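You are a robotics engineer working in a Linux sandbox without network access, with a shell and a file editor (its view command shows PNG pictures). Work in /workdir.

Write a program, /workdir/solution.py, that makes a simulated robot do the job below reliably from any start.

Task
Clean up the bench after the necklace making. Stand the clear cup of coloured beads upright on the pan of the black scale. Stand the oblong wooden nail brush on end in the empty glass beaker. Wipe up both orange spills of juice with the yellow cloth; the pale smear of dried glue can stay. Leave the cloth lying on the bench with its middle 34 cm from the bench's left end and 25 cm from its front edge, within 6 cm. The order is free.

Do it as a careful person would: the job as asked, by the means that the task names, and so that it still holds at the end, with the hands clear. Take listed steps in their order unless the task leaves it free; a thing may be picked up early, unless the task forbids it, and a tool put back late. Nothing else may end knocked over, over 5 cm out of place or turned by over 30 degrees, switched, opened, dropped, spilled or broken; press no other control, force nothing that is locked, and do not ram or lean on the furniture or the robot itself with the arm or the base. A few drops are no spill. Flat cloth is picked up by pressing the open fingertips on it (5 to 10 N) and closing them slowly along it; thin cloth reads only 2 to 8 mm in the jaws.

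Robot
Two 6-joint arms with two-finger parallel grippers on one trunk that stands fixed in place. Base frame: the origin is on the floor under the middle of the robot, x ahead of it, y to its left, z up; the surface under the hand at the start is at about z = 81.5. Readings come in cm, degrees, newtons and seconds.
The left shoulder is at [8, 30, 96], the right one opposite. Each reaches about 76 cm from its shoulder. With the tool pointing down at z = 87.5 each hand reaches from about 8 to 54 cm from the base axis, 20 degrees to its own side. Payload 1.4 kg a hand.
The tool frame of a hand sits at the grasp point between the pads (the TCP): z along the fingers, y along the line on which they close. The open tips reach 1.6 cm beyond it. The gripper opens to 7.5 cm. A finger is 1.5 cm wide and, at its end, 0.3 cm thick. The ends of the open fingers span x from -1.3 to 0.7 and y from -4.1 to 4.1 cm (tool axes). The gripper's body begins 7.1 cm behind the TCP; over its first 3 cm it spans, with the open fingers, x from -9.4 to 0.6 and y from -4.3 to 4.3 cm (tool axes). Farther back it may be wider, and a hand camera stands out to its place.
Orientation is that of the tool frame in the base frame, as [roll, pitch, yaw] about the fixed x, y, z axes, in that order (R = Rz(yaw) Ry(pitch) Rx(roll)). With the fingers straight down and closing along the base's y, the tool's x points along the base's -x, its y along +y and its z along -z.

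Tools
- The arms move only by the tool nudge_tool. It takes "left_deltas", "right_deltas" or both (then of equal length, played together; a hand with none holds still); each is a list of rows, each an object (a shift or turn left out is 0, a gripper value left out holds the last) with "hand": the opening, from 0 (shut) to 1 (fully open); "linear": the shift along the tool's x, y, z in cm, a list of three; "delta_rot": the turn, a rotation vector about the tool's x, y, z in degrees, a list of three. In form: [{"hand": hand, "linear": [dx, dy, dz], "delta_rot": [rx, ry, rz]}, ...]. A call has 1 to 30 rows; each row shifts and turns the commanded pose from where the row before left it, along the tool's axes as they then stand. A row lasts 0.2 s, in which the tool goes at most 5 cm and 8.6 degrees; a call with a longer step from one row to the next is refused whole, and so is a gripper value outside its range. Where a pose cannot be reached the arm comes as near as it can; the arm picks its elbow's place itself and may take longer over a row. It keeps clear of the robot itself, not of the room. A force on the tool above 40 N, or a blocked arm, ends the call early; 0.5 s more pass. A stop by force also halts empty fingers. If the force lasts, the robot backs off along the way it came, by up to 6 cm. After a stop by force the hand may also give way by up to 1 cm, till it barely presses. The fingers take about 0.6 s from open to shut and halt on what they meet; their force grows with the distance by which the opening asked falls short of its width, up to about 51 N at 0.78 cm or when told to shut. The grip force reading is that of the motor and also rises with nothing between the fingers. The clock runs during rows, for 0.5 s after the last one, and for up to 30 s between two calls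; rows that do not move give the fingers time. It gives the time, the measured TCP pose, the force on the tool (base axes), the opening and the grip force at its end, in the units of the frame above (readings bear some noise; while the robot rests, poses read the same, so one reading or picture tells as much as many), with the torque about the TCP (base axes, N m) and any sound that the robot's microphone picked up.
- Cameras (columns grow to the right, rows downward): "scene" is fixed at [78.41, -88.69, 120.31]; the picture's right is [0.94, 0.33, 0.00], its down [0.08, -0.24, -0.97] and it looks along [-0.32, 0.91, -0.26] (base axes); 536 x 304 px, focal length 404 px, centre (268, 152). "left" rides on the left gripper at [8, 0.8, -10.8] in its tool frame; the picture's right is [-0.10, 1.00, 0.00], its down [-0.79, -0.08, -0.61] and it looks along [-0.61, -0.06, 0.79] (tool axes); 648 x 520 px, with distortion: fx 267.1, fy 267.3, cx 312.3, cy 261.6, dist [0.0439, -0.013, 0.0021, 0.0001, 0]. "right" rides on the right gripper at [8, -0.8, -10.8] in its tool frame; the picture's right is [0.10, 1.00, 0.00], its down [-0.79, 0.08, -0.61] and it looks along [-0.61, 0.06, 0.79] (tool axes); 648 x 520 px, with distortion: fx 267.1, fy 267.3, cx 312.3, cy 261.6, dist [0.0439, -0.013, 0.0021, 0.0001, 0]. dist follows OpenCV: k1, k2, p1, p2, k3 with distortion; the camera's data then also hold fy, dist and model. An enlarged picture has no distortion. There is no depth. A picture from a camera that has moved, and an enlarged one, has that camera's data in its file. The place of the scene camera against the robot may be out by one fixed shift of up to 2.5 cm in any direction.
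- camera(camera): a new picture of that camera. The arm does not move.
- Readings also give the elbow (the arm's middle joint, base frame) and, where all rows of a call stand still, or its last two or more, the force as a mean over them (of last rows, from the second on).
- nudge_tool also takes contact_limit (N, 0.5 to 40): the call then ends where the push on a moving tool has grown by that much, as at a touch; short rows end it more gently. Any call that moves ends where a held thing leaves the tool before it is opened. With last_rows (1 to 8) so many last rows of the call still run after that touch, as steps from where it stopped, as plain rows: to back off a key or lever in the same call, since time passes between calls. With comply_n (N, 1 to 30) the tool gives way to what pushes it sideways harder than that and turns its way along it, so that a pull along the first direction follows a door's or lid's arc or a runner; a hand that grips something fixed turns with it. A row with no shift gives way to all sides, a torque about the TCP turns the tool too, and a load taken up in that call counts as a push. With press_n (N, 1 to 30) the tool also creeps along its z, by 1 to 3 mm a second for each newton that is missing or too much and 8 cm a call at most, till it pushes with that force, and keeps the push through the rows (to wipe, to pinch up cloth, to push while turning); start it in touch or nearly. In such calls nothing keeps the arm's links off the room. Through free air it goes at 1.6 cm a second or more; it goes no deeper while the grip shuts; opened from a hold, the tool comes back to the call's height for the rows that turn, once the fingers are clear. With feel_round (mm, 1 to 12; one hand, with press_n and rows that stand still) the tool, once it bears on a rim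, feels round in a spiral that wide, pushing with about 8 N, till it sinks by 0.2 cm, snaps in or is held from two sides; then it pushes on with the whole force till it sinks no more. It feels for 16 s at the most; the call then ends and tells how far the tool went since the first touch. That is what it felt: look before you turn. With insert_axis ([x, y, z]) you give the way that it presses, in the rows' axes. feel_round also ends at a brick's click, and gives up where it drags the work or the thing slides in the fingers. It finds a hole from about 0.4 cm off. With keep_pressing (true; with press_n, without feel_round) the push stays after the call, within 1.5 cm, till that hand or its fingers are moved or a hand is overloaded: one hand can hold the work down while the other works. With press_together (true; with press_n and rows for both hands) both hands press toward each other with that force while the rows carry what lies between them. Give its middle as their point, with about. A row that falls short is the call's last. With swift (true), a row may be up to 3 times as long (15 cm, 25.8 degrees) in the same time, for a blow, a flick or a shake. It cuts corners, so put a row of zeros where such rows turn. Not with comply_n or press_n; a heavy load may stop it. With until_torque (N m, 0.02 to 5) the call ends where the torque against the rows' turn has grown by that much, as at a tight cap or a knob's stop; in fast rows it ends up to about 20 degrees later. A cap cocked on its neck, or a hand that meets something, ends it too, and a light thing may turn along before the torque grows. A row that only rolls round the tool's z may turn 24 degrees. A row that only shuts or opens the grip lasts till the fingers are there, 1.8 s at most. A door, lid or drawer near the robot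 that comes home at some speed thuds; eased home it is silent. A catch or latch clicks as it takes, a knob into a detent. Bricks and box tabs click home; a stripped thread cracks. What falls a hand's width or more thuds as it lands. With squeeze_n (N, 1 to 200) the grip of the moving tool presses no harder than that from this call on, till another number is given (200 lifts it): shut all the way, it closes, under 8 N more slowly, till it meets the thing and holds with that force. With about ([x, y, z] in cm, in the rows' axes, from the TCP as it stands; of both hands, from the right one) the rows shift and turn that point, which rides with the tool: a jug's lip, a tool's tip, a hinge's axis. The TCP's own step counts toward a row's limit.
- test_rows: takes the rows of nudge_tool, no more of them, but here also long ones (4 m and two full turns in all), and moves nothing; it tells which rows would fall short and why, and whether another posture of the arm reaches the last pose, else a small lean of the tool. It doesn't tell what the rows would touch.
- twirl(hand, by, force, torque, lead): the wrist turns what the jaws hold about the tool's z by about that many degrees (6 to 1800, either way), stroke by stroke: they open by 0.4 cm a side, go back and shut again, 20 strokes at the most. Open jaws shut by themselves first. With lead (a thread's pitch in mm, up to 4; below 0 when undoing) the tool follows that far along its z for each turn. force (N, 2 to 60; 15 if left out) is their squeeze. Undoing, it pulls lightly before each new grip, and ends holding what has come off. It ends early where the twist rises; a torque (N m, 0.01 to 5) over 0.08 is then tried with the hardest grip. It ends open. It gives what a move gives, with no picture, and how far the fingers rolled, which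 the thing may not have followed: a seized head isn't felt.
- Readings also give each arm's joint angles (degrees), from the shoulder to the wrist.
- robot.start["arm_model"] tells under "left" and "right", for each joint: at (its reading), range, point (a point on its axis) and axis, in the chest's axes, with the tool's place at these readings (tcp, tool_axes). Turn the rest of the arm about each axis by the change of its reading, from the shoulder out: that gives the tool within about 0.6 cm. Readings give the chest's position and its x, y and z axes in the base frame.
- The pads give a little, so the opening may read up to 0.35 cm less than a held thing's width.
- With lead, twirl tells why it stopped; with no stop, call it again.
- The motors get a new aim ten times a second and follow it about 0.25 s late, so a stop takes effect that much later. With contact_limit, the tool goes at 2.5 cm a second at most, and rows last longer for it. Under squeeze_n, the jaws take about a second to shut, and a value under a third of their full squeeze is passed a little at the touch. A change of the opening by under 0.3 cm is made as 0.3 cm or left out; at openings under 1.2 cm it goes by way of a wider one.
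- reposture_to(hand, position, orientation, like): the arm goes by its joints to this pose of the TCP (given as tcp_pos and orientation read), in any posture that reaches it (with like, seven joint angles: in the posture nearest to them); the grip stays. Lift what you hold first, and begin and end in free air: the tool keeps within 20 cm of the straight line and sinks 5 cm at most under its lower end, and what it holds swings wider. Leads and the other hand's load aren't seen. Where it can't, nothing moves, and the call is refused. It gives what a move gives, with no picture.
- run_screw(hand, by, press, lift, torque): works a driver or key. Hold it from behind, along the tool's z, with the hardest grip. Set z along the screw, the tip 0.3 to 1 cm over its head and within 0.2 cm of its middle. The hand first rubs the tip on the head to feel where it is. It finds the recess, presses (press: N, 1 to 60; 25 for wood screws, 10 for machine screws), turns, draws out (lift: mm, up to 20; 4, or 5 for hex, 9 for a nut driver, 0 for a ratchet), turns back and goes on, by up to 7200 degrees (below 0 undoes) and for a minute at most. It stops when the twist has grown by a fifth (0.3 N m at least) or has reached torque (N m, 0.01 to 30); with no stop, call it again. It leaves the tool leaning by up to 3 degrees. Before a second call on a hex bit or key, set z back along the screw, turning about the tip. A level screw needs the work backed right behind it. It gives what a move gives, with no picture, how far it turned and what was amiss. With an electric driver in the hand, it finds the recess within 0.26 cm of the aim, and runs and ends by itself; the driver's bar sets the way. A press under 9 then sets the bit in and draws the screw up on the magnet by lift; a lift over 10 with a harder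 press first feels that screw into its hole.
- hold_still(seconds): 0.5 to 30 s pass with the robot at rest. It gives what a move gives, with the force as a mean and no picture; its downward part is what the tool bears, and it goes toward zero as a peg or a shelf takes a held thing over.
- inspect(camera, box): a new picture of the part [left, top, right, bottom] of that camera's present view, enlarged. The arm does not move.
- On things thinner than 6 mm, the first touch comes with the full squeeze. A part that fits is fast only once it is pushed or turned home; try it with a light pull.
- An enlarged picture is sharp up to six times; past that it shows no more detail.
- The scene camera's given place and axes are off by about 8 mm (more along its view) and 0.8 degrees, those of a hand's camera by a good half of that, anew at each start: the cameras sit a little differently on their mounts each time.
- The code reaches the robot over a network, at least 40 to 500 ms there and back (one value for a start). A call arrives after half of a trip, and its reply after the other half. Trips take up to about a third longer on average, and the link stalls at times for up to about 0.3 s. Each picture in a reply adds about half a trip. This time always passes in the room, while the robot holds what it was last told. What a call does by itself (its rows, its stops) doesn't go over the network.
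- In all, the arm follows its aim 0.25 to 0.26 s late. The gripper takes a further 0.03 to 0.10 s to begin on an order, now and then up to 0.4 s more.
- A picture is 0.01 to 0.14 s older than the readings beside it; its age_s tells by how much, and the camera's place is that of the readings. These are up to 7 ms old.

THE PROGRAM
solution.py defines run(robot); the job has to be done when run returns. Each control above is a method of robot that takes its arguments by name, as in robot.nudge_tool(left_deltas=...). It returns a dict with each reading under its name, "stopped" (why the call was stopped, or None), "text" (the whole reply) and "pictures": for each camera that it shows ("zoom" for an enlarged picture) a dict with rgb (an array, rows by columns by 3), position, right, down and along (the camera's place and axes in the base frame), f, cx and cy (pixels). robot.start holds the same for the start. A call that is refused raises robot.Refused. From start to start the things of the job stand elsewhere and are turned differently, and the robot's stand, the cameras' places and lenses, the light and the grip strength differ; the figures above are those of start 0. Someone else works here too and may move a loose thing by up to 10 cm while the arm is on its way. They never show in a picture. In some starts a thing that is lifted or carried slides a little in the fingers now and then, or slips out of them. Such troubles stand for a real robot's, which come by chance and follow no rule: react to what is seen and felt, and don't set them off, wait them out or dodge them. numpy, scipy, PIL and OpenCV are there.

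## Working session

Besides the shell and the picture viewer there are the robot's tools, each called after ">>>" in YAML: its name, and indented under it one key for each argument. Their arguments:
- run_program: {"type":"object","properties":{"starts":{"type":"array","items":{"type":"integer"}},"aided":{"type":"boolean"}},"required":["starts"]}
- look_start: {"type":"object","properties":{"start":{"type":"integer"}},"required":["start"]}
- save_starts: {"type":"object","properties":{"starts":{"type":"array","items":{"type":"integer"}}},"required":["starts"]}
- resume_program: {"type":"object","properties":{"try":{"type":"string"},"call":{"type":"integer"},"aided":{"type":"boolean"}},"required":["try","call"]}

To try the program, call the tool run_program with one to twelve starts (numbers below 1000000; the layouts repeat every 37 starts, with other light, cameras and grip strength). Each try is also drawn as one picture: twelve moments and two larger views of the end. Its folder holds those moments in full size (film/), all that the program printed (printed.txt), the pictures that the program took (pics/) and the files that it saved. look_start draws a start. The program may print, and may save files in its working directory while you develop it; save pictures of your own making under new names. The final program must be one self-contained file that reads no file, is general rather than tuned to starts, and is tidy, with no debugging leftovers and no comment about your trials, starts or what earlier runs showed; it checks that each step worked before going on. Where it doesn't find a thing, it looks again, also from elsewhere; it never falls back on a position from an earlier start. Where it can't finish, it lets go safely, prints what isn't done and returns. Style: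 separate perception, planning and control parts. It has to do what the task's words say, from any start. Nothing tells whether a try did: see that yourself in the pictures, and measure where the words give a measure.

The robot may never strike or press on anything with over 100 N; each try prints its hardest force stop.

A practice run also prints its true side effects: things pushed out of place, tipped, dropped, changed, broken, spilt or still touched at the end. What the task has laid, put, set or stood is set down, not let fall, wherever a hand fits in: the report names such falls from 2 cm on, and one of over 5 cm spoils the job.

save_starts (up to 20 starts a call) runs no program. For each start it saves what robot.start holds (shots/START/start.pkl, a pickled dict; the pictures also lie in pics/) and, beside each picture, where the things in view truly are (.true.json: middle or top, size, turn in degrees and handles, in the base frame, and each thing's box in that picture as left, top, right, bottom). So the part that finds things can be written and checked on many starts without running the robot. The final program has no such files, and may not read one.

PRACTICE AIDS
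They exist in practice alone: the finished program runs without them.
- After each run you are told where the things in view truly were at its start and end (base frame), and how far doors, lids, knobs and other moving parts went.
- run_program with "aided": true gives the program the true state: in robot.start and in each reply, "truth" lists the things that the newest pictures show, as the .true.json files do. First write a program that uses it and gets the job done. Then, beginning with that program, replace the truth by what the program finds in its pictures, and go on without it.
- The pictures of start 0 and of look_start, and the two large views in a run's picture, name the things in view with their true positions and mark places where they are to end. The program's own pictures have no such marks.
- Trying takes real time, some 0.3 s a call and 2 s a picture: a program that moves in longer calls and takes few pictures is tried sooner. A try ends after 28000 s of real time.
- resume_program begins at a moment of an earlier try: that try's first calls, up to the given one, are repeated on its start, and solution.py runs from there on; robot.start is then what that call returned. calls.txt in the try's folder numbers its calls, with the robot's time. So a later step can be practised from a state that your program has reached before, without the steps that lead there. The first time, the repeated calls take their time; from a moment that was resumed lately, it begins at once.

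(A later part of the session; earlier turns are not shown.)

```bash
cd /workdir; wc -l src/*; cat src/p1_geometry.py
```

```text
  206 src/p1_geometry.py
  189 src/p2a_views.py
  389 src/p2b_finders.py
  481 src/p3_planning.py
  168 src/p4_control.py
  383 src/p5_job.py
 1816 total
"""Clears the bench: cup onto the scale, brush into the beaker, spills wiped, cloth laid down.

Lengths are in cm and angles in degrees, in the robot's base frame unless said otherwise.
"""
import heapq
from collections import Counter
from dataclasses import dataclass

import cv2
import numpy as np
from scipy.optimize import least_squares
from scipy.spatial import cKDTree
from scipy.spatial.transform import Rotation

# ======================================================================================
# The job, the sizes of its things, and the robot's geometry
# ======================================================================================

BENCH_Z = 81.5
CLOTH_FROM_LEFT, CLOTH_FROM_FRONT = 34.0, 25.0

CUP_HEIGHT, CUP_RIM_RADIUS, CUP_FOOT_RADIUS, BEAD_LEVEL = 8.5, 3.7, 2.7, 2.8
BEAKER_HEIGHT, BEAKER_RADIUS = 9.5, 3.5
BRUSH_LENGTH, BRUSH_WIDTH, BRUSH_HEIGHT, BRUSH_BLOCK = 9.5, 3.6, 3.4, 1.9
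SCALE_LENGTH, SCALE_WIDTH, SCALE_HEIGHT, PAN_WIDTH, PAN_OFFSET = 22.0, 17.0, 1.8, 14.0, 1.8
STAMP_FOOT, STAMP_KNOB_RADIUS, STAMP_HEIGHT = (6.2, 3.2, 2.0), 1.7, 7.8

SIDES = ("left", "right")
FULL_OPENING = 7.5
X, Y, Z = np.eye(3)


class Trouble(Exception):
    """A step did not work; the caller may recover and try again."""


def rot(axis, degrees):
    """Rotation matrices about the unit vector `axis`, one for each angle."""
    angle = np.radians(np.asarray(degrees, float))[..., None, None]
    cross = np.cross(np.eye(3), axis)
    return np.eye(3) + np.sin(angle) * cross + (1 - np.cos(angle)) * (cross @ cross)


def heading(degrees):
    """The level unit vector with this compass angle."""
    return rot(Z, degrees) @ X


def bearing(vector):
    return np.degrees(np.arctan2(vector[..., 1], vector[..., 0]))


def unit(vectors):
    return vectors / np.linalg.norm(vectors, axis=-1, keepdims=True)


def at_height(point, z):
    return np.array([point[0], point[1], z])


def level_distance(a, b):
    return np.linalg.norm(np.asarray(a)[..., :2] - np.asarray(b)[..., :2], axis=-1)


def tool_axes(yaw, tilt):
    """Fingers down, then swung by `tilt` towards the heading `yaw`, away from the camera."""
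    return rot(Z, yaw) @ rot(Y, 180 - np.asarray(tilt, float))


@dataclass
class Pose:
    """A place and axes, or a stack of them."""

    p: np.ndarray
    R: np.ndarray

    def apply(self, points):
        return self.p + np.asarray(points, float) @ self.R.T

    def local(self, points):
        return (np.asarray(points, float) - self.p) @ self.R

    def times(self, other):
        return Pose(self.p + (self.R @ other.p[..., None])[..., 0], self.R @ other.R)

    def inverse(self):
        back = np.swapaxes(self.R, -1, -2)
        return Pose(-(back @ self.p[..., None])[..., 0], back)

    def __getitem__(self, index):
        stack = np.broadcast_shapes(self.p.shape[:-1], self.R.shape[:-2])
        return Pose(np.broadcast_to(self.p, (*stack, 3))[index],
                    np.broadcast_to(self.R, (*stack, 3, 3))[index])

    def shifted(self, vector):
        return Pose(self.p + vector, self.R)

    def backed(self, distance):
        return self.shifted(-distance * self.R[..., 2])

    def turn_to(self, other):
        """The turn to the other pose, as a rotation vector in this pose's axes."""
        return Rotation.from_matrix(self.R.T @ other.R).as_rotvec(degrees=True)

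    def line_to(self, other, step, turn):
        """Evenly spaced poses after this one, up to the other."""
        twist = self.turn_to(other)
        count = int(np.ceil(max(np.linalg.norm(other.p - self.p) / step,
                                np.linalg.norm(twist) / turn, 1)))
        return [Pose(self.p + t * (other.p - self.p),
                     self.R @ Rotation.from_rotvec(t * twist, degrees=True).as_matrix())
                for t in np.arange(1, count + 1) / count]


class ArmModel:
    """Kinematics and calibration of one arm.

    Joints are base swing, shoulder, elbow, wrist pitch, wrist yaw and roll, as the motors read
    them. The true joints differ by offsets, which leave the TCP in place at the starting posture.
    """

    SHOULDER, UPPER_ARM, FOREARM, ELBOW_BEND, WRIST = 2.0, 26.4, 25.22, 13.76, 7.39
    WRIST_TO_TCP = np.array([4.4, 0.0, 16.65])
    LEAST_ELBOW = 26.0

    def __init__(self, side, start):
        model = start["arm_model"][side]
        self.side, self.sign = side, 1.0 if side == "left" else -1.0
        self.base = at_height(model["point"][0], model["point"][1][2]) + start["chest position"]
        self.low, self.high = np.delete(np.array(model["range"]), 2, axis=0).T
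        self.low[2] = self.LEAST_ELBOW
        self.first_joints = np.delete(start[side + "_joint angles"], 2)
        self.offset, self.drift = np.zeros(6), np.zeros(3)
        self.camera_shift = np.zeros(3)   # true camera place minus the given one, in tool axes
        self.grey = np.full(3, 170.0)     # how this hand's camera shows the bare bench

    def set_offset(self, offset):
        self.offset = offset
        at_wrist = offset * [0, 0, 0, 1, 0.7, 1]
        self.drift = (self.read_pose(self.first_joints).p
                      - self.read_pose(self.first_joints + at_wrist).p)

    def chain(self, q):
        """Elbow, wrist pitch joint, wrist centre, TCP and tool axes of the ideal arm."""
        q = np.asarray(q, float)
        plane = rot(Z, -self.sign * q[..., 0])
        pitch = q[..., 1] + q[..., 2] + q[..., 3]

        def link(length, angle):
            return length * (plane @ rot(Y, angle))[..., 2]

        elbow = self.base + link(self.SHOULDER, 90) + link(self.UPPER_ARM, q[..., 1])
        joint = elbow + link(self.FOREARM, q[..., 1] + q[..., 2] - self.ELBOW_BEND)
        wrist = joint + link(self.WRIST, pitch)
        axes = (plane @ rot(Y, pitch) @ rot(X, -self.sign * (q[..., 4] - 90))
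                @ rot(Z, -self.sign * q[..., 5]))
        return elbow, joint, wrist, wrist + axes @ self.WRIST_TO_TCP, axes

    def read_pose(self, q):
        """The tool's pose as the robot reads it and takes it in commands."""
        return Pose(*self.chain(q)[3:])

    def true_pose(self, q):
        return self.read_pose(q + self.offset).shifted(self.drift)

    def joints_for(self, pose):
        """Joint readings that truly give a pose, or each of a stack; NaN where out of reach."""
        wrist = pose.p - self.drift - pose.R @ self.WRIST_TO_TCP - self.base
        swing = bearing(wrist)
        axes = rot(Z, -swing) @ pose.R
        pitch = np.degrees(np.arctan2(axes[..., 0, 2], axes[..., 2, 2])) % 360
        side = np.degrees(np.arcsin(np.clip(-axes[..., 1, 2], -1, 1)))
        roll = bearing((rot(X, -side) @ rot(Y, -pitch) @ axes)[..., 0])
        out = (np.hypot(wrist[..., 0], wrist[..., 1]) - self.SHOULDER
               - self.WRIST * np.sin(np.radians(pitch)))
        up = wrist[..., 2] - self.WRIST * np.cos(np.radians(pitch))
        cosine = ((out ** 2 + up ** 2 - self.UPPER_ARM ** 2 - self.FOREARM ** 2)
                  / (2 * self.UPPER_ARM * self.FOREARM))
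        bend = np.arccos(np.where(np.abs(cosine) < 1, cosine, np.nan))
        shoulder = np.degrees(np.arctan2(out, up) - np.arctan2(
            self.FOREARM * np.sin(bend), self.UPPER_ARM + self.FOREARM * np.cos(bend)))
        elbow = np.degrees(bend) + self.ELBOW_BEND
        return np.stack([-self.sign * swing, shoulder, elbow, pitch - shoulder - elbow,
                         90 - self.sign * side, -self.sign * roll], axis=-1) - self.offset

    def slack(self, q):
        """Degrees left to the nearest joint limit; negative where there is no such posture."""
        return np.nan_to_num(np.minimum(q - self.low, self.high - q).min(axis=-1), nan=-99)


def finger_corners(opening):
    """Corner points of each finger in the tool frame, shape (2, n, 3)."""
    outline = [(0.6, 1.6, 0.3), (-0.8, 1.6, 0.3), (0.6, -1.0, 0.9), (-3.9, -2.0, 1.2),
               (0.6, -4.8, 2.4), (-6.5, -3.7, 1.8), (-9.6, -4.8, 2.4), (0.6, -7.3, 2.4),
               (-9.6, -6.5, 2.4)]
    return np.array([[(x, side * (opening / 2 + out), z) for x, z, thick in outline
                      for out in (0, thick)] for side in (-1, 1)])


def box_corners(low, high):
    return np.array([(x, y, z) for x in (low[0], high[0]) for y in (low[1], high[1])
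                     for z in (low[2], high[2])], float)


GRIPPER_BODY = box_corners((-9.4, -4.3, -9.9), (0.7, 4.3, -5.6))
```

```bash
cd /workdir; cat src/p2a_views.py
```

```text
# ======================================================================================
# Perception: pictures and where they were taken from
# ======================================================================================

def sample(image, pixels):
    """Bilinear values of an image at pixel positions (..., 2)."""
    flat = np.asarray(pixels, np.float32).reshape(-1, 2)
    padded = np.resize(flat, (len(flat) // 1000 + 1, 1000, 2))
    values = cv2.remap(image, padded, None, cv2.INTER_LINEAR).reshape(-1, *image.shape[2:])
    return values[:len(flat)].reshape(*pixels.shape[:-1], *image.shape[2:])


def disc(radius):
    return cv2.getStructuringElement(cv2.MORPH_ELLIPSE, (2 * int(radius) + 1,) * 2)


def ramp(value, zero, one):
    return np.clip((value - zero) / (one - zero), 0, 1).astype(np.float32)


class View:
    """One picture of a hand camera. Its place follows the present calibration of its arm."""

    def __init__(self, picture, model, joints, opening):
        self.model, self.joints, self.opening = model, joints, opening
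        self.rgb = picture["rgb"]
        self.hand = [*finger_corners(opening), GRIPPER_BODY]
        self.matrix = np.array([[picture["f"], 0, picture["cx"]],
                                [0, picture.get("fy", picture["f"]), picture["cy"]], [0, 0, 1]])
        self.distortion = np.array(picture.get("dist", np.zeros(5)), float)
        axes = Rotation.from_matrix(np.transpose([picture[k] for k in ("right", "down", "along")]))
        self.mount = model.read_pose(joints).inverse().times(
            Pose(np.array(picture["position"]), axes.as_matrix()))
        self.relocate()
        self.lines = self.straight_edges()

    def relocate(self):
        self.tool = self.model.true_pose(self.joints)
        self.camera = self.tool.times(self.mount.shifted(self.model.camera_shift))
        self.free = 1 - self.silhouette([self.tool.apply(part) for part in self.hand], 5)
        self.balanced = (self.rgb / self.model.grey).astype(np.float32)
        self.hue, self.saturation, self.value = cv2.split(
            cv2.cvtColor(cv2.GaussianBlur(self.balanced, (0, 0), 0.7), cv2.COLOR_RGB2HSV))

    def hide(self, points):
        """Leaves a convex thing out of all later searches in this picture."""
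        self.free = self.free * (1 - self.silhouette([points], 6))

    def sees(self, points):
        return sample(self.free, self.project(points))

    def project(self, points):
        local = self.camera.local(points)
        depth = np.maximum(local[..., 2], 1e-3)
        x, y = np.clip(local[..., 0] / depth, -9, 9), np.clip(local[..., 1] / depth, -9, 9)
        r2 = np.minimum(x * x + y * y, 3.5)
        k1, k2, p1, p2, k3 = self.distortion
        gain = 1 + r2 * (k1 + r2 * (k2 + r2 * k3))
        return np.stack([x * gain + 2 * p1 * x * y + p2 * (r2 + 2 * x * x),
                         y * gain + 2 * p2 * x * y + p1 * (r2 + 2 * y * y)],
                        axis=-1) * np.diag(self.matrix)[:2] + self.matrix[:2, 2]

    def rays(self, pixels):
        """Unit lines of sight in the camera's axes."""
        flat = cv2.undistortPoints(np.reshape(pixels, (-1, 1, 2)).astype(float),
                                   self.matrix, self.distortion)
        return unit(np.insert(flat, 2, 1, axis=-1)).reshape(*np.shape(pixels)[:-1], 3)

    def onto(self, pixels, z):
        """Where the lines of sight meet the height z; NaN where they do not."""
        rays = self.rays(pixels) @ self.camera.R.T
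        fall = np.where(rays[..., 2:] < -0.05, rays[..., 2:], np.nan)
        return self.camera.p + rays * (z - self.camera.p[2]) / fall

    def silhouette(self, parts, margin):
        """Mask of convex parts, each given by its corners, widened by `margin` pixels."""
        mask = np.zeros(self.rgb.shape[:2], np.uint8)
        for corners in parts:
            if self.camera.local(corners)[:, 2].min() > 0.5:
                cv2.fillConvexPoly(mask, cv2.convexHull(self.project(corners).astype(np.int32)), 1)
        return cv2.dilate(mask, disc(margin)).astype(np.float32)

    def straight_edges(self):
        """End pixels of the long straight edges, without those of the hand and the cloth."""
        grey = (255 * (cv2.cvtColor(self.rgb, cv2.COLOR_RGB2GRAY) / 255) ** 0.7).astype(np.uint8)
        found = cv2.createLineSegmentDetector().detect(grey)[0]
        ends = np.zeros((0, 2, 2)) if found is None else found.reshape(-1, 2, 2).astype(float)
        yellow = cv2.inRange(cv2.cvtColor(self.rgb, cv2.COLOR_RGB2HSV), (17, 140, 50), (29, 255, 255))
        usable = cv2.erode(self.free, disc(10)) * (cv2.dilate(yellow, disc(3)) == 0)
        along = np.linspace(ends[:, 0], ends[:, 1], 7, axis=1)
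        return ends[(np.linalg.norm(ends[:, 0] - ends[:, 1], axis=1) > 18)
                    & (sample(usable, along).mean(axis=1) > 0.7)]


def calibrate_joints(model, views):
    """Finds an arm's joint offsets: the room's edges must run along the base frame's axes."""
    owner = np.concatenate([np.full(len(view.lines), i) for i, view in enumerate(views)])
    rays = np.concatenate([view.rays(view.lines) @ view.mount.R.T for view in views])
    length = np.concatenate([np.linalg.norm(np.diff(view.lines, axis=1)[:, 0], axis=1)
                             for view in views])
    normals, middles = unit(np.cross(rays[:, 0], rays[:, 1])), unit(rays.sum(axis=1))
    joints = np.array([view.joints for view in views])
    noise = np.radians(0.3) + 0.5 / length
    spread = np.array([1.0, 3.0, 1.5, 3.5])

    def misfit(guess):
        axes = model.read_pose(joints + np.insert(guess, 1, [0, 0])).R[owner]
        slant = np.einsum("nij,nj->ni", axes, normals)
        aside = np.sqrt(np.maximum(1 - np.einsum("nij,nj->ni", axes, middles) ** 2, 0.04))
        return np.abs(slant / aside).min(axis=1)

    def residuals(guess, width):
        error = misfit(guess) / (noise + np.radians(width))
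        return np.append(2 * np.sqrt(1 - np.exp(-error ** 2 / 4) + 1e-9), guess / spread)

    grid = [np.array([0, pitch, 0, roll], float)
            for pitch in np.arange(-7.5, 8, 1.5) for roll in np.arange(-9, 10, 1.5)]
    guess = min(grid, key=lambda g: np.sum(residuals(g, 1.2) ** 2))
    for width in (1.0, 0.4, 0.0):
        guess = least_squares(residuals, guess, args=(width,), max_nfev=30).x
    model.set_offset(np.insert(guess, 1, [0, 0]))
    for view in views:
        view.relocate()


def calibrate_mount(model, views):
    """Finds where the camera sits on the open hand, from the fingertips in its pictures."""
    brightest = np.max([cv2.GaussianBlur(view.rgb.max(axis=2), (3, 3), 0) for view in views], axis=0)
    view = views[-1]
    tips = np.array([(0.5, side * (view.opening / 2 + 0.2), 1.57) for side in (-1, 1)])
    seen = []
    for column, row in view.project(view.tool.apply(tips)).astype(int):
        patch = brightest[row - 30:row + 45, column - 35:column + 35]
        dark = patch < (np.percentile(patch, 3) + np.median(patch[:10])) / 2
        _, labels, stats, _ = cv2.connectedComponentsWithStats(dark.astype(np.uint8))
        if len(stats) < 2:
            return
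        rows, columns = np.nonzero(labels == 1 + stats[1:, cv2.CC_STAT_AREA].argmax())
        end = rows <= rows.min() + 1
        seen.append((columns[end].mean() + column - 35, rows.min() - 0.5 + row - 30))

    def residuals(shift):
        error = view.project(view.tool.apply(tips + model.camera_shift - shift)) - seen
        return np.append(error / 0.7, shift / 0.4)

    fit = least_squares(residuals, np.zeros(3))
    if np.abs(fit.fun).max() < 5:
        model.camera_shift = fit.x
    for view in views:
        view.relocate()


def calibrate_colour(model, views):
    """Takes the bare bench top as the camera's neutral grey."""
    spots = Grid((24, -60), (60, 60), 1.0).points(BENCH_Z)
    colours = np.concatenate([sample(view.rgb, view.project(spots))[view.sees(spots) > 0.5]
                              for view in views]).astype(float)
    colours = colours[(colours.min(axis=1) > 0.78 * colours.max(axis=1)) & (colours[:, 1] > 70)]
    model.grey = np.median(colours, axis=0)
    for view in views:
        view.relocate()


class Grid:
    """A top view of a rectangle of the bench; rows run along x and columns along y."""

    def __init__(self, low, high, cell):
        self.low, self.cell = np.array(low[:2], float), cell
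        self.shape = tuple(np.ceil((np.array(high[:2]) - self.low) / cell).astype(int))

    @classmethod
    def around(cls, point, reach, cell):
        return cls(point[:2] - reach, point[:2] + reach, cell)

    def place(self, cells, z):
        return np.insert(self.low + np.asarray(cells) * self.cell, 2, z, axis=-1)

    def points(self, z):
        return self.place(np.moveaxis(np.indices(self.shape), 0, -1), z)

    def read(self, image, points):
        return sample(image, ((points[..., :2] - self.low) / self.cell)[..., ::-1])

    def offsets(self, reach):
        """Level offsets of the cells of a square kernel from its middle."""
        count = int(reach / self.cell) + 1
        return (np.moveaxis(np.indices((2 * count + 1,) * 2), 0, -1) - count) * self.cell
```

```bash
cd /workdir; cat src/p2b_finders.py
```

```text
# ======================================================================================
# Perception: finding the things
# ======================================================================================

def band(value, low, high, soft):
    return ramp(value, low - soft, low) * ramp(value, high + soft, high)


def is_bench(view):
    return ramp(view.saturation, 0.16, 0.10) * ramp(view.value, 0.5, 0.65)


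def is_orange(view):
    """The colour shared by the juice and the wooden things."""
    return band(view.hue, 16, 32, 5) * ramp(view.saturation, 0.16, 0.34) * ramp(view.value, 0.1, 0.25)


def is_juice(view):
    """Plywood and dried glue are yellower than this."""
    return is_orange(view) * ramp(view.hue, 34.5, 31.5)


def is_cloth(view):
    """Yellow where it is dry, and a deeper orange than the juice where it is wet."""
    return np.maximum(band(view.hue, 37, 52, 5) * ramp(view.saturation, 0.35, 0.55),
                      band(view.hue, 24, 40, 4) * ramp(view.saturation, 0.55, 0.65))


def is_black(view):
    return ramp(view.value, 0.72, 0.52) * ramp(view.saturation * view.value, 0.16, 0.10)


def is_bead(hue):
    def feature(view):
        return (band((view.hue - hue + 180) % 360, 167, 193, 8)
                * ramp(view.saturation, 0.17, 0.33) * ramp(view.value, 0.1, 0.2))
    return feature


def log_value(view):
    return np.log(view.value + 0.1)


def is_dark_line(view):
    return (ramp(cv2.morphologyEx(log_value(view), cv2.MORPH_BLACKHAT, disc(4)), 0.12, 0.45)
            * ramp(cv2.blur(view.saturation * view.value, (7, 7)), 0.3, 0.15))


def top_view(views, feature, grid, z):
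    """A feature's mean over the views at the height z, near views counting more, and its weight."""
    points = grid.points(z)
    total, weight = np.zeros((2, *grid.shape), np.float32)
    for view in views:
        pixels = view.project(points)
        share = sample(view.free, pixels) * 900 / np.sum((points - view.camera.p) ** 2, axis=-1)
        total += share * sample(feature(view), pixels)
        weight += share
    return total / (weight + 1e-3), weight


def local_mean(image, kernel):
    kernel = kernel.astype(np.float32)
    return cv2.filter2D(image, -1, kernel / kernel.sum(), borderType=cv2.BORDER_CONSTANT)


def peaks(score, grid, z, count, apart):
    """The places of the highest scores, with their cells, best first."""
    score, points = score.copy(), grid.points(z)
    for _ in range(count):
        cell = np.unravel_index(score.argmax(), score.shape)
        yield points[cell], cell
        score[level_distance(points, points[cell]) < apart] = -np.inf


def rectangles(image, grid, length, width, count):
    """Where a rectangle best fills the image's bright parts: (x, y, heading) and the score."""
    headings, scores = np.arange(0, 180, 10), []
    for angle in headings:
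        local = np.abs(grid.offsets(0.6 * length + 3) @ rot(Z, angle)[:2, :2])
        beyond = np.maximum(local[..., 0] - length / 2, local[..., 1] - width / 2)
        scores.append(local_mean(image, beyond < -0.2)
                      - 0.6 * local_mean(image, (beyond > 0.8) & (beyond < 2.2)))
    best, which = np.max(scores, axis=0), np.argmax(scores, axis=0)
    return [(np.array([*point[:2], headings[which[cell]]]), best[cell])
            for point, cell in peaks(best, grid, 0, count, width)]


def circle(radius, z=0.0, count=36):
    return radius * heading(np.arange(count) * 360 / count) + z * Z


def rounded_block(length, width, bottom, top, corner, edge):
    """Surface points of a block with rounded upright corners and rounded top and bottom edges."""
    around = heading(np.arange(16) * 22.5 + 11.25)
    centres = np.sign(around) * [length / 2 - corner, width / 2 - corner, 0]
    levels = [(edge, bottom), (0.3 * edge, bottom + 0.3 * edge), (0, bottom + edge),
              (0, top - edge), (0.3 * edge, top - 0.3 * edge), (edge, top)]
    return np.concatenate([centres + (corner - inset) * around + z * Z for inset, z in levels])


def falling_edge(profile):
    return profile[:, :-6] - profile[:, 6:]


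def any_edge(profile):
    return 4 * np.abs(falling_edge(profile))


def dark_line(profile):
    wide = np.pad(profile, ((0, 0), (5, 5)), mode="edge")
    return 2.5 * (np.minimum(wide[:, :-16], wide[:, 16:]) - wide[:, 8:-8])


OUTLINE_SAMPLES = 80


def fit_outline(views, parts, guess, spread, feature, response):
    """Moves convex parts till their outlines lie on the edges seen.

    `parts(values)` gives their points. Returns the values, the share of the outline in view that
    found an edge, and how many whole outlines were in view.
    """
    images = [feature(view) for view in views]
    values = np.array(guess, float)
    for reach in (1.1, 0.7, 0.45, 0.3):
        matches = [(view, index, *match_outline(view, image, points, reach, response))
                   for view, image in zip(views, images)
                   for index, points in enumerate(parts(values))
                   if view.sees(points).any()]

        def errors(trial):
            shapes = parts(trial)
            return np.concatenate([np.zeros(0)] + [
                np.sum((view.project(blend @ shapes[index]) - targets) * normals, axis=1)
                for view, index, blend, targets, normals, _ in matches])

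        weights = np.concatenate([np.zeros(0)] + [match[-1] for match in matches])
        if weights.sum() < 8:
            return values, 0.0, 0.0
        noise = 0.6 + 4 * reach
        values = least_squares(lambda trial: np.append(
            weights * np.arcsinh(errors(trial) / noise * 2), (trial - guess) / spread),
            values, x_scale=spread, max_nfev=8).x
    found = weights * (np.abs(errors(values)) < 2.0)
    return values, found.mean(), len(found) / OUTLINE_SAMPLES / len(parts(values))


def match_outline(view, image, points, reach, response):
    """For spots along a convex part's outline, the strongest edge within `reach` cm across it."""
    pixels = view.project(points)
    hull = cv2.convexHull(pixels.astype(np.float32), returnPoints=False)[:, 0]
    sides = pixels[np.roll(hull, -1)] - pixels[hull]
    run = np.append(0, np.cumsum(np.linalg.norm(sides, axis=1) + 1e-6))
    position = np.interp(np.linspace(0, run[-1], OUTLINE_SAMPLES, endpoint=False), run,
                         np.arange(len(run)))
    side, part = position.astype(int), (position % 1)[:, None]
    pick = np.eye(len(points))
    blend = (1 - part) * pick[hull[side]] + part * pick[np.roll(hull, -1)[side]]
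    spots, normals = view.project(blend @ points), unit(sides[side, ::-1] * [1, -1] + 1e-9)
    width = max(reach * view.matrix[0, 0] / np.linalg.norm(points.mean(axis=0) - view.camera.p), 2.5)
    steps = np.arange(-int(2 * width) - 3, int(2 * width) + 4) / 2
    across = spots[:, None] + steps[:, None] * normals[:, None]
    strength = response(sample(image, across))
    best = (strength * np.exp(-0.5 * (steps[3:-3] / width) ** 2)).argmax(axis=1)
    targets = spots + steps[3 + best, None] * normals
    weights = ramp(strength[np.arange(len(best)), best], 0.1, 0.4)
    seen = sample(view.free, across).min(axis=1) > 0.5
    return blend[seen], targets[seen], normals[seen], weights[seen]


def on_bench(values):
    """The pose of a thing from x, y, heading and, if given, a rise over the bench's given height."""
    rise = values[3] if len(values) > 3 else 0.0
    return Pose(at_height(values, BENCH_Z + rise), rot(Z, values[2]))


def clearest(views, point, reach, count=2):
    """The views that show the surroundings of a point largest and least hidden."""
    around = point + np.concatenate([circle(reach, count=12), circle(reach / 2, count=6)])
    return sorted(views, key=lambda view: -view.sees(around).mean() ** 3
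                  / np.linalg.norm(point - view.camera.p))[:count]


def find_bench(views, grid):
    """The x of the bench's front edge and the y of its left end."""
    bare, weight = top_view(views, is_bench, grid, BENCH_Z)
    seen = (weight > 0.05).astype(np.float32)

    def step(rows, axis, sense):
        profile = (bare * seen)[rows].sum(axis=1 - axis) / (seen[rows].sum(axis=1 - axis) + 5)
        known = seen[rows].sum(axis=1 - axis) > 10
        cells = int(3 / grid.cell)
        ahead = np.convolve(profile, np.repeat([sense, -sense], cells) / cells, "same")
        ahead *= np.convolve(known, np.ones(2 * cells), "same") == 2 * cells
        strong = np.flatnonzero(ahead > max(0.35, 0.6 * ahead.max()))
        if not len(strong):
            return None
        outermost = strong[0] if sense > 0 else strong[-1]
        near = np.arange(len(ahead))[max(outermost - cells, 0):outermost + cells]
        return near[ahead[near].argmax()] - 0.5

    front = step(slice(None), 0, 1)
    if front is None:
        return None
    left = step(slice(int(front + 1 / grid.cell), int(front + 30 / grid.cell)), 1, -1)
    return None if left is None else grid.place([front, left], BENCH_Z)


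def find_scale(views, grid):
    """The pose of the scale; its x runs along the long side, away from the display."""
    black, _ = top_view(views, is_black, grid, BENCH_Z + SCALE_HEIGHT)
    (guess, score), = rectangles(black, grid, SCALE_LENGTH, SCALE_WIDTH, 1)
    if score < 0.5:
        return None
    body = rounded_block(SCALE_LENGTH, SCALE_WIDTH, 0, SCALE_HEIGHT, 1.5, 0.1)
    values, found, seen = fit_outline(
        clearest(views, on_bench(guess).p, 11), lambda v: [on_bench(v).apply(body)], guess,
        np.array([1.0, 1.0, 6.0]), is_black, falling_edge)
    if found < 0.45 or seen < 0.5:
        return None
    ends = [[(sign * x, y, 0) for x in (6.5, 7.5, 8.5, 9.5) for y in (-2, -1, 0, 1, 2)]
            for sign in (1, -1)]
    ahead, behind = grid.read(black, on_bench(values).apply(ends)).mean(axis=1)
    return on_bench(values + [0, 0, 180 * (ahead < behind)])


def scale_is_at(view, scale):
    """Whether each side of the scale that is in view has black within it and none beyond."""
    half, black = np.array([SCALE_LENGTH, SCALE_WIDTH, 0]) / 2, is_black(view)
    for outward in (X, Y, -X, -Y):
        side = half * (outward + np.outer(np.linspace(-0.8, 0.8, 17), np.cross(Z, outward)))
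        pairs = scale.apply([side + step * outward + SCALE_HEIGHT * Z for step in (-2, 2)])
        within, beyond = sample(black, view.project(pairs))
        seen = view.sees(pairs).min(axis=0) > 0.5
        if seen.sum() > 5 and np.mean((within - beyond)[seen]) < 0.25:
            return False
    return True


def find_cup(views, grid, floor=BENCH_Z):
    """The middle of the cup's foot: where red, yellow and blue beads lie side by side."""
    level = floor + 0.7 * BEAD_LEVEL
    within = np.linalg.norm(grid.offsets(3), axis=-1) < 3
    colours = [top_view(views, is_bead(hue), grid, level)[0] for hue in (0, 48, 220)]
    score = np.cbrt(np.prod([local_mean(c, within).clip(0, 0.12) for c in colours], axis=0))
    (point, cell), = peaks(score, grid, level, 1, 0)
    if score[cell] < 0.055:
        return None
    points = grid.points(level)
    for _ in range(3):
        weight = np.sum(colours, axis=0) * (level_distance(points, point) < 4)
        point = np.tensordot(weight, points, 2) / weight.sum()
    rim = circle(CUP_RIM_RADIUS - 0.07, CUP_HEIGHT)
    wall = np.concatenate([circle(CUP_FOOT_RADIUS, 0.1), rim])
    values, _, _ = fit_outline(
        clearest(views, point + 3 * Z, 4),
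        lambda v: [at_height(v, floor) + part for part in (wall, rim)],
        point[:2], np.array([0.3, 0.3]), log_value, any_edge)
    return at_height(values, floor)


BEAKER_RIM = circle(BEAKER_RADIUS - 0.08)


def find_beaker(views, grid, cup=None):
    """The middle of the beaker's dark rim. Its height is judged from its size in the picture."""
    z = BENCH_Z + BEAKER_HEIGHT
    beside = np.abs(np.linalg.norm(grid.offsets(5.5), axis=-1) - BEAKER_RADIUS)
    dark = cv2.dilate(top_view(views, is_dark_line, grid, z)[0], disc(0.4 / grid.cell))
    score = local_mean(dark, beside < 0.25) - local_mean(dark, np.abs(beside - 1.4) < 0.3)
    if cup is not None:
        score[level_distance(grid.points(z), cup) < 4] = 0
    for point, _ in peaks(score, grid, z, 4, 2):
        middle, found, seen = fit_outline(clearest(views, point, 4), lambda v: [v + BEAKER_RIM], point,
                                          np.array([1.0, 1.0, 0.25]), log_value, dark_line)
        if found > 0.6 and seen > 0.35 and abs(middle[2] - z) < 1.0:
            return middle
    return None


def beaker_is_at(view, beaker):
    """Whether the part of the rim that should be in view shows as a dark line."""
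    *_, found = match_outline(view, log_value(view), beaker + BEAKER_RIM, 0.6, dark_line)
    print("rim share", found.mean(), len(found))
    return len(found) < 6 or found.mean() > 0.45


def shows_wood_in(views, beaker):
    """Whether something wooden stands on the beaker's axis in each of the clearest views."""
    axis = np.concatenate([beaker + circle(0.7, -depth, 6) for depth in (1, 2.5, 4, 5.5)])
    return all(sample(is_orange(view), view.project(axis)).mean() > 0.3
               for view in clearest(views, beaker, 4))


BRUSH_WOOD = rounded_block(BRUSH_LENGTH, BRUSH_WIDTH, BRUSH_HEIGHT / 2 - BRUSH_BLOCK,
                           BRUSH_HEIGHT / 2, 0.9, 0.4)
BRUSH_BODY = rounded_block(BRUSH_LENGTH, BRUSH_WIDTH, -BRUSH_HEIGHT / 2, BRUSH_HEIGHT / 2, 0.9, 0.4)


def find_brush(views, grid):
    """The pose of the lying brush: its middle, with x along it and z out of its wooden back."""
    def lying(values, roll):
        return on_bench(values).times(Pose(BRUSH_HEIGHT / 2 * Z, rot(X, roll)))

    wood, _ = top_view(views, is_orange, grid, BENCH_Z + 2.2)
    guesses = [guess for guess, score in rectangles(wood, grid, BRUSH_LENGTH, BRUSH_WIDTH, 3)
               if score > 0.3]
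    best, best_share = None, 0.55
    for roll in (0, 90, -90, 180):
        for guess in guesses:
            near = clearest(views, lying(guess, roll).p, 5)
            values, found, seen = fit_outline(
                near, lambda v: [lying(v, roll).apply(BRUSH_WOOD)], np.append(guess, 0),
                np.array([1.0, 1.0, 15.0, 0.15]), is_orange, falling_edge)
            share = found * min(seen / 0.7, 1) - 0.1 * (roll != 0)
            if share > best_share and abs(values[3]) < 1.2:
                best, best_share = lying(values[:3], roll), share
        if best_share > 0.75:
            break
    return best


def find_held_brush(view, expected, wood):
    """The pose in the tool frame that fits the points `wood`, near the expected one, or None."""
    def held(values):
        return Pose(expected.p + values[:3],
                    Rotation.from_rotvec(values[3:], degrees=True).as_matrix() @ expected.R)

    fits = [fit_outline([view], lambda v: [view.tool.apply(held(v).apply(wood))],
                        np.append(rot(Y, swing) @ expected.p - expected.p + slide * expected.R[:, 0],
                                  swing * Y),
                        np.array([0.5, 0.1, 0.5, 0.7, 5.0, 0.7]), is_orange, falling_edge)
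            for swing in (0, -12, 12) for slide in (0, 1)]
    shares = [found * min(seen / 0.4, 1) for _, found, seen in fits]
    first = next(i for i, share in enumerate(shares) if share > max(shares) - 0.04)
    return held(fits[first][0]) if shares[first] > 0.55 else None


def without(feature, parts):
    """The feature with the given convex parts blanked out."""
    return lambda view: feature(view) * (1 - view.silhouette(parts, 3))


def find_stamp(views, grid, brush_parts):
    """The pose of the stamp: the one other thing that shows wood high up from every side."""
    other_wood, z = without(is_orange, brush_parts), BENCH_Z + STAMP_HEIGHT - 1.3
    wood, weight = top_view(views, other_wood, grid, z)
    score = local_mean(wood * ramp(weight, 0.3, 1.5), np.linalg.norm(grid.offsets(1), axis=-1) < 1.1)
    (knob, cell), = peaks(score, grid, z, 1, 0)
    if score[cell] < 0.75:
        return None
    near = Grid.around(knob, 8, 0.25)
    foot = cv2.erode(top_view(views, other_wood, near, BENCH_Z + STAMP_FOOT[2])[0], disc(1))
    headings = np.arange(0, 180, 15)
    spots = np.array([(x, y, 0) for x in (-2.6, -2, 2, 2.6) for y in (-0.8, 0, 0.8)])
    cover = [near.read(foot, knob + spots @ rot(Z, angle).T).mean() for angle in headings]
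    return on_bench([*knob[:2], headings[np.argmax(cover)]])


def patches(mask, grid):
    """The connected patches of a mask in a top view, as arrays of points, largest first."""
    count, labels = cv2.connectedComponents(mask.astype(np.uint8))
    return sorted((grid.place(np.argwhere(labels == k), BENCH_Z) for k in range(1, count)),
                  key=len, reverse=True)


def find_spills(views, grid, wooden_parts):
    """The points of each wide orange puddle."""
    orange, _ = top_view(views, without(is_juice, wooden_parts), grid, BENCH_Z)
    wide = cv2.morphologyEx((orange > 0.55).astype(np.uint8), cv2.MORPH_OPEN, disc(1.3 / grid.cell))
    return [patch for patch in patches(wide, grid) if 7 < len(patch) * grid.cell ** 2 < 60]


def find_cloth(views, grid):
    """The points of the bench that the cloth covers."""
    cloth = (top_view(views, is_cloth, grid, BENCH_Z + 0.4)[0] > 0.5).astype(np.uint8)
    found = patches(cv2.morphologyEx(cloth, cv2.MORPH_CLOSE, disc(0.7 / grid.cell)), grid)
    return found[0] if found and len(found[0]) * grid.cell ** 2 > 60 else None


def find_juice(view, grid, cloth, earlier):
    """The points that show juice, and those of `earlier` that the cloth or anything else hides."""
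    points = grid.points(BENCH_Z)
    juice, weight = top_view([view], is_juice, grid, BENCH_Z)
    bare = (weight > 0.05) & (cKDTree(cloth).query(points, distance_upper_bound=1.2)[0] > 1.2)
    hidden = grid.read(bare.astype(np.float32), earlier) < 0.5
    return np.concatenate([points[bare & (juice > 0.4)], earlier[hidden]])
```

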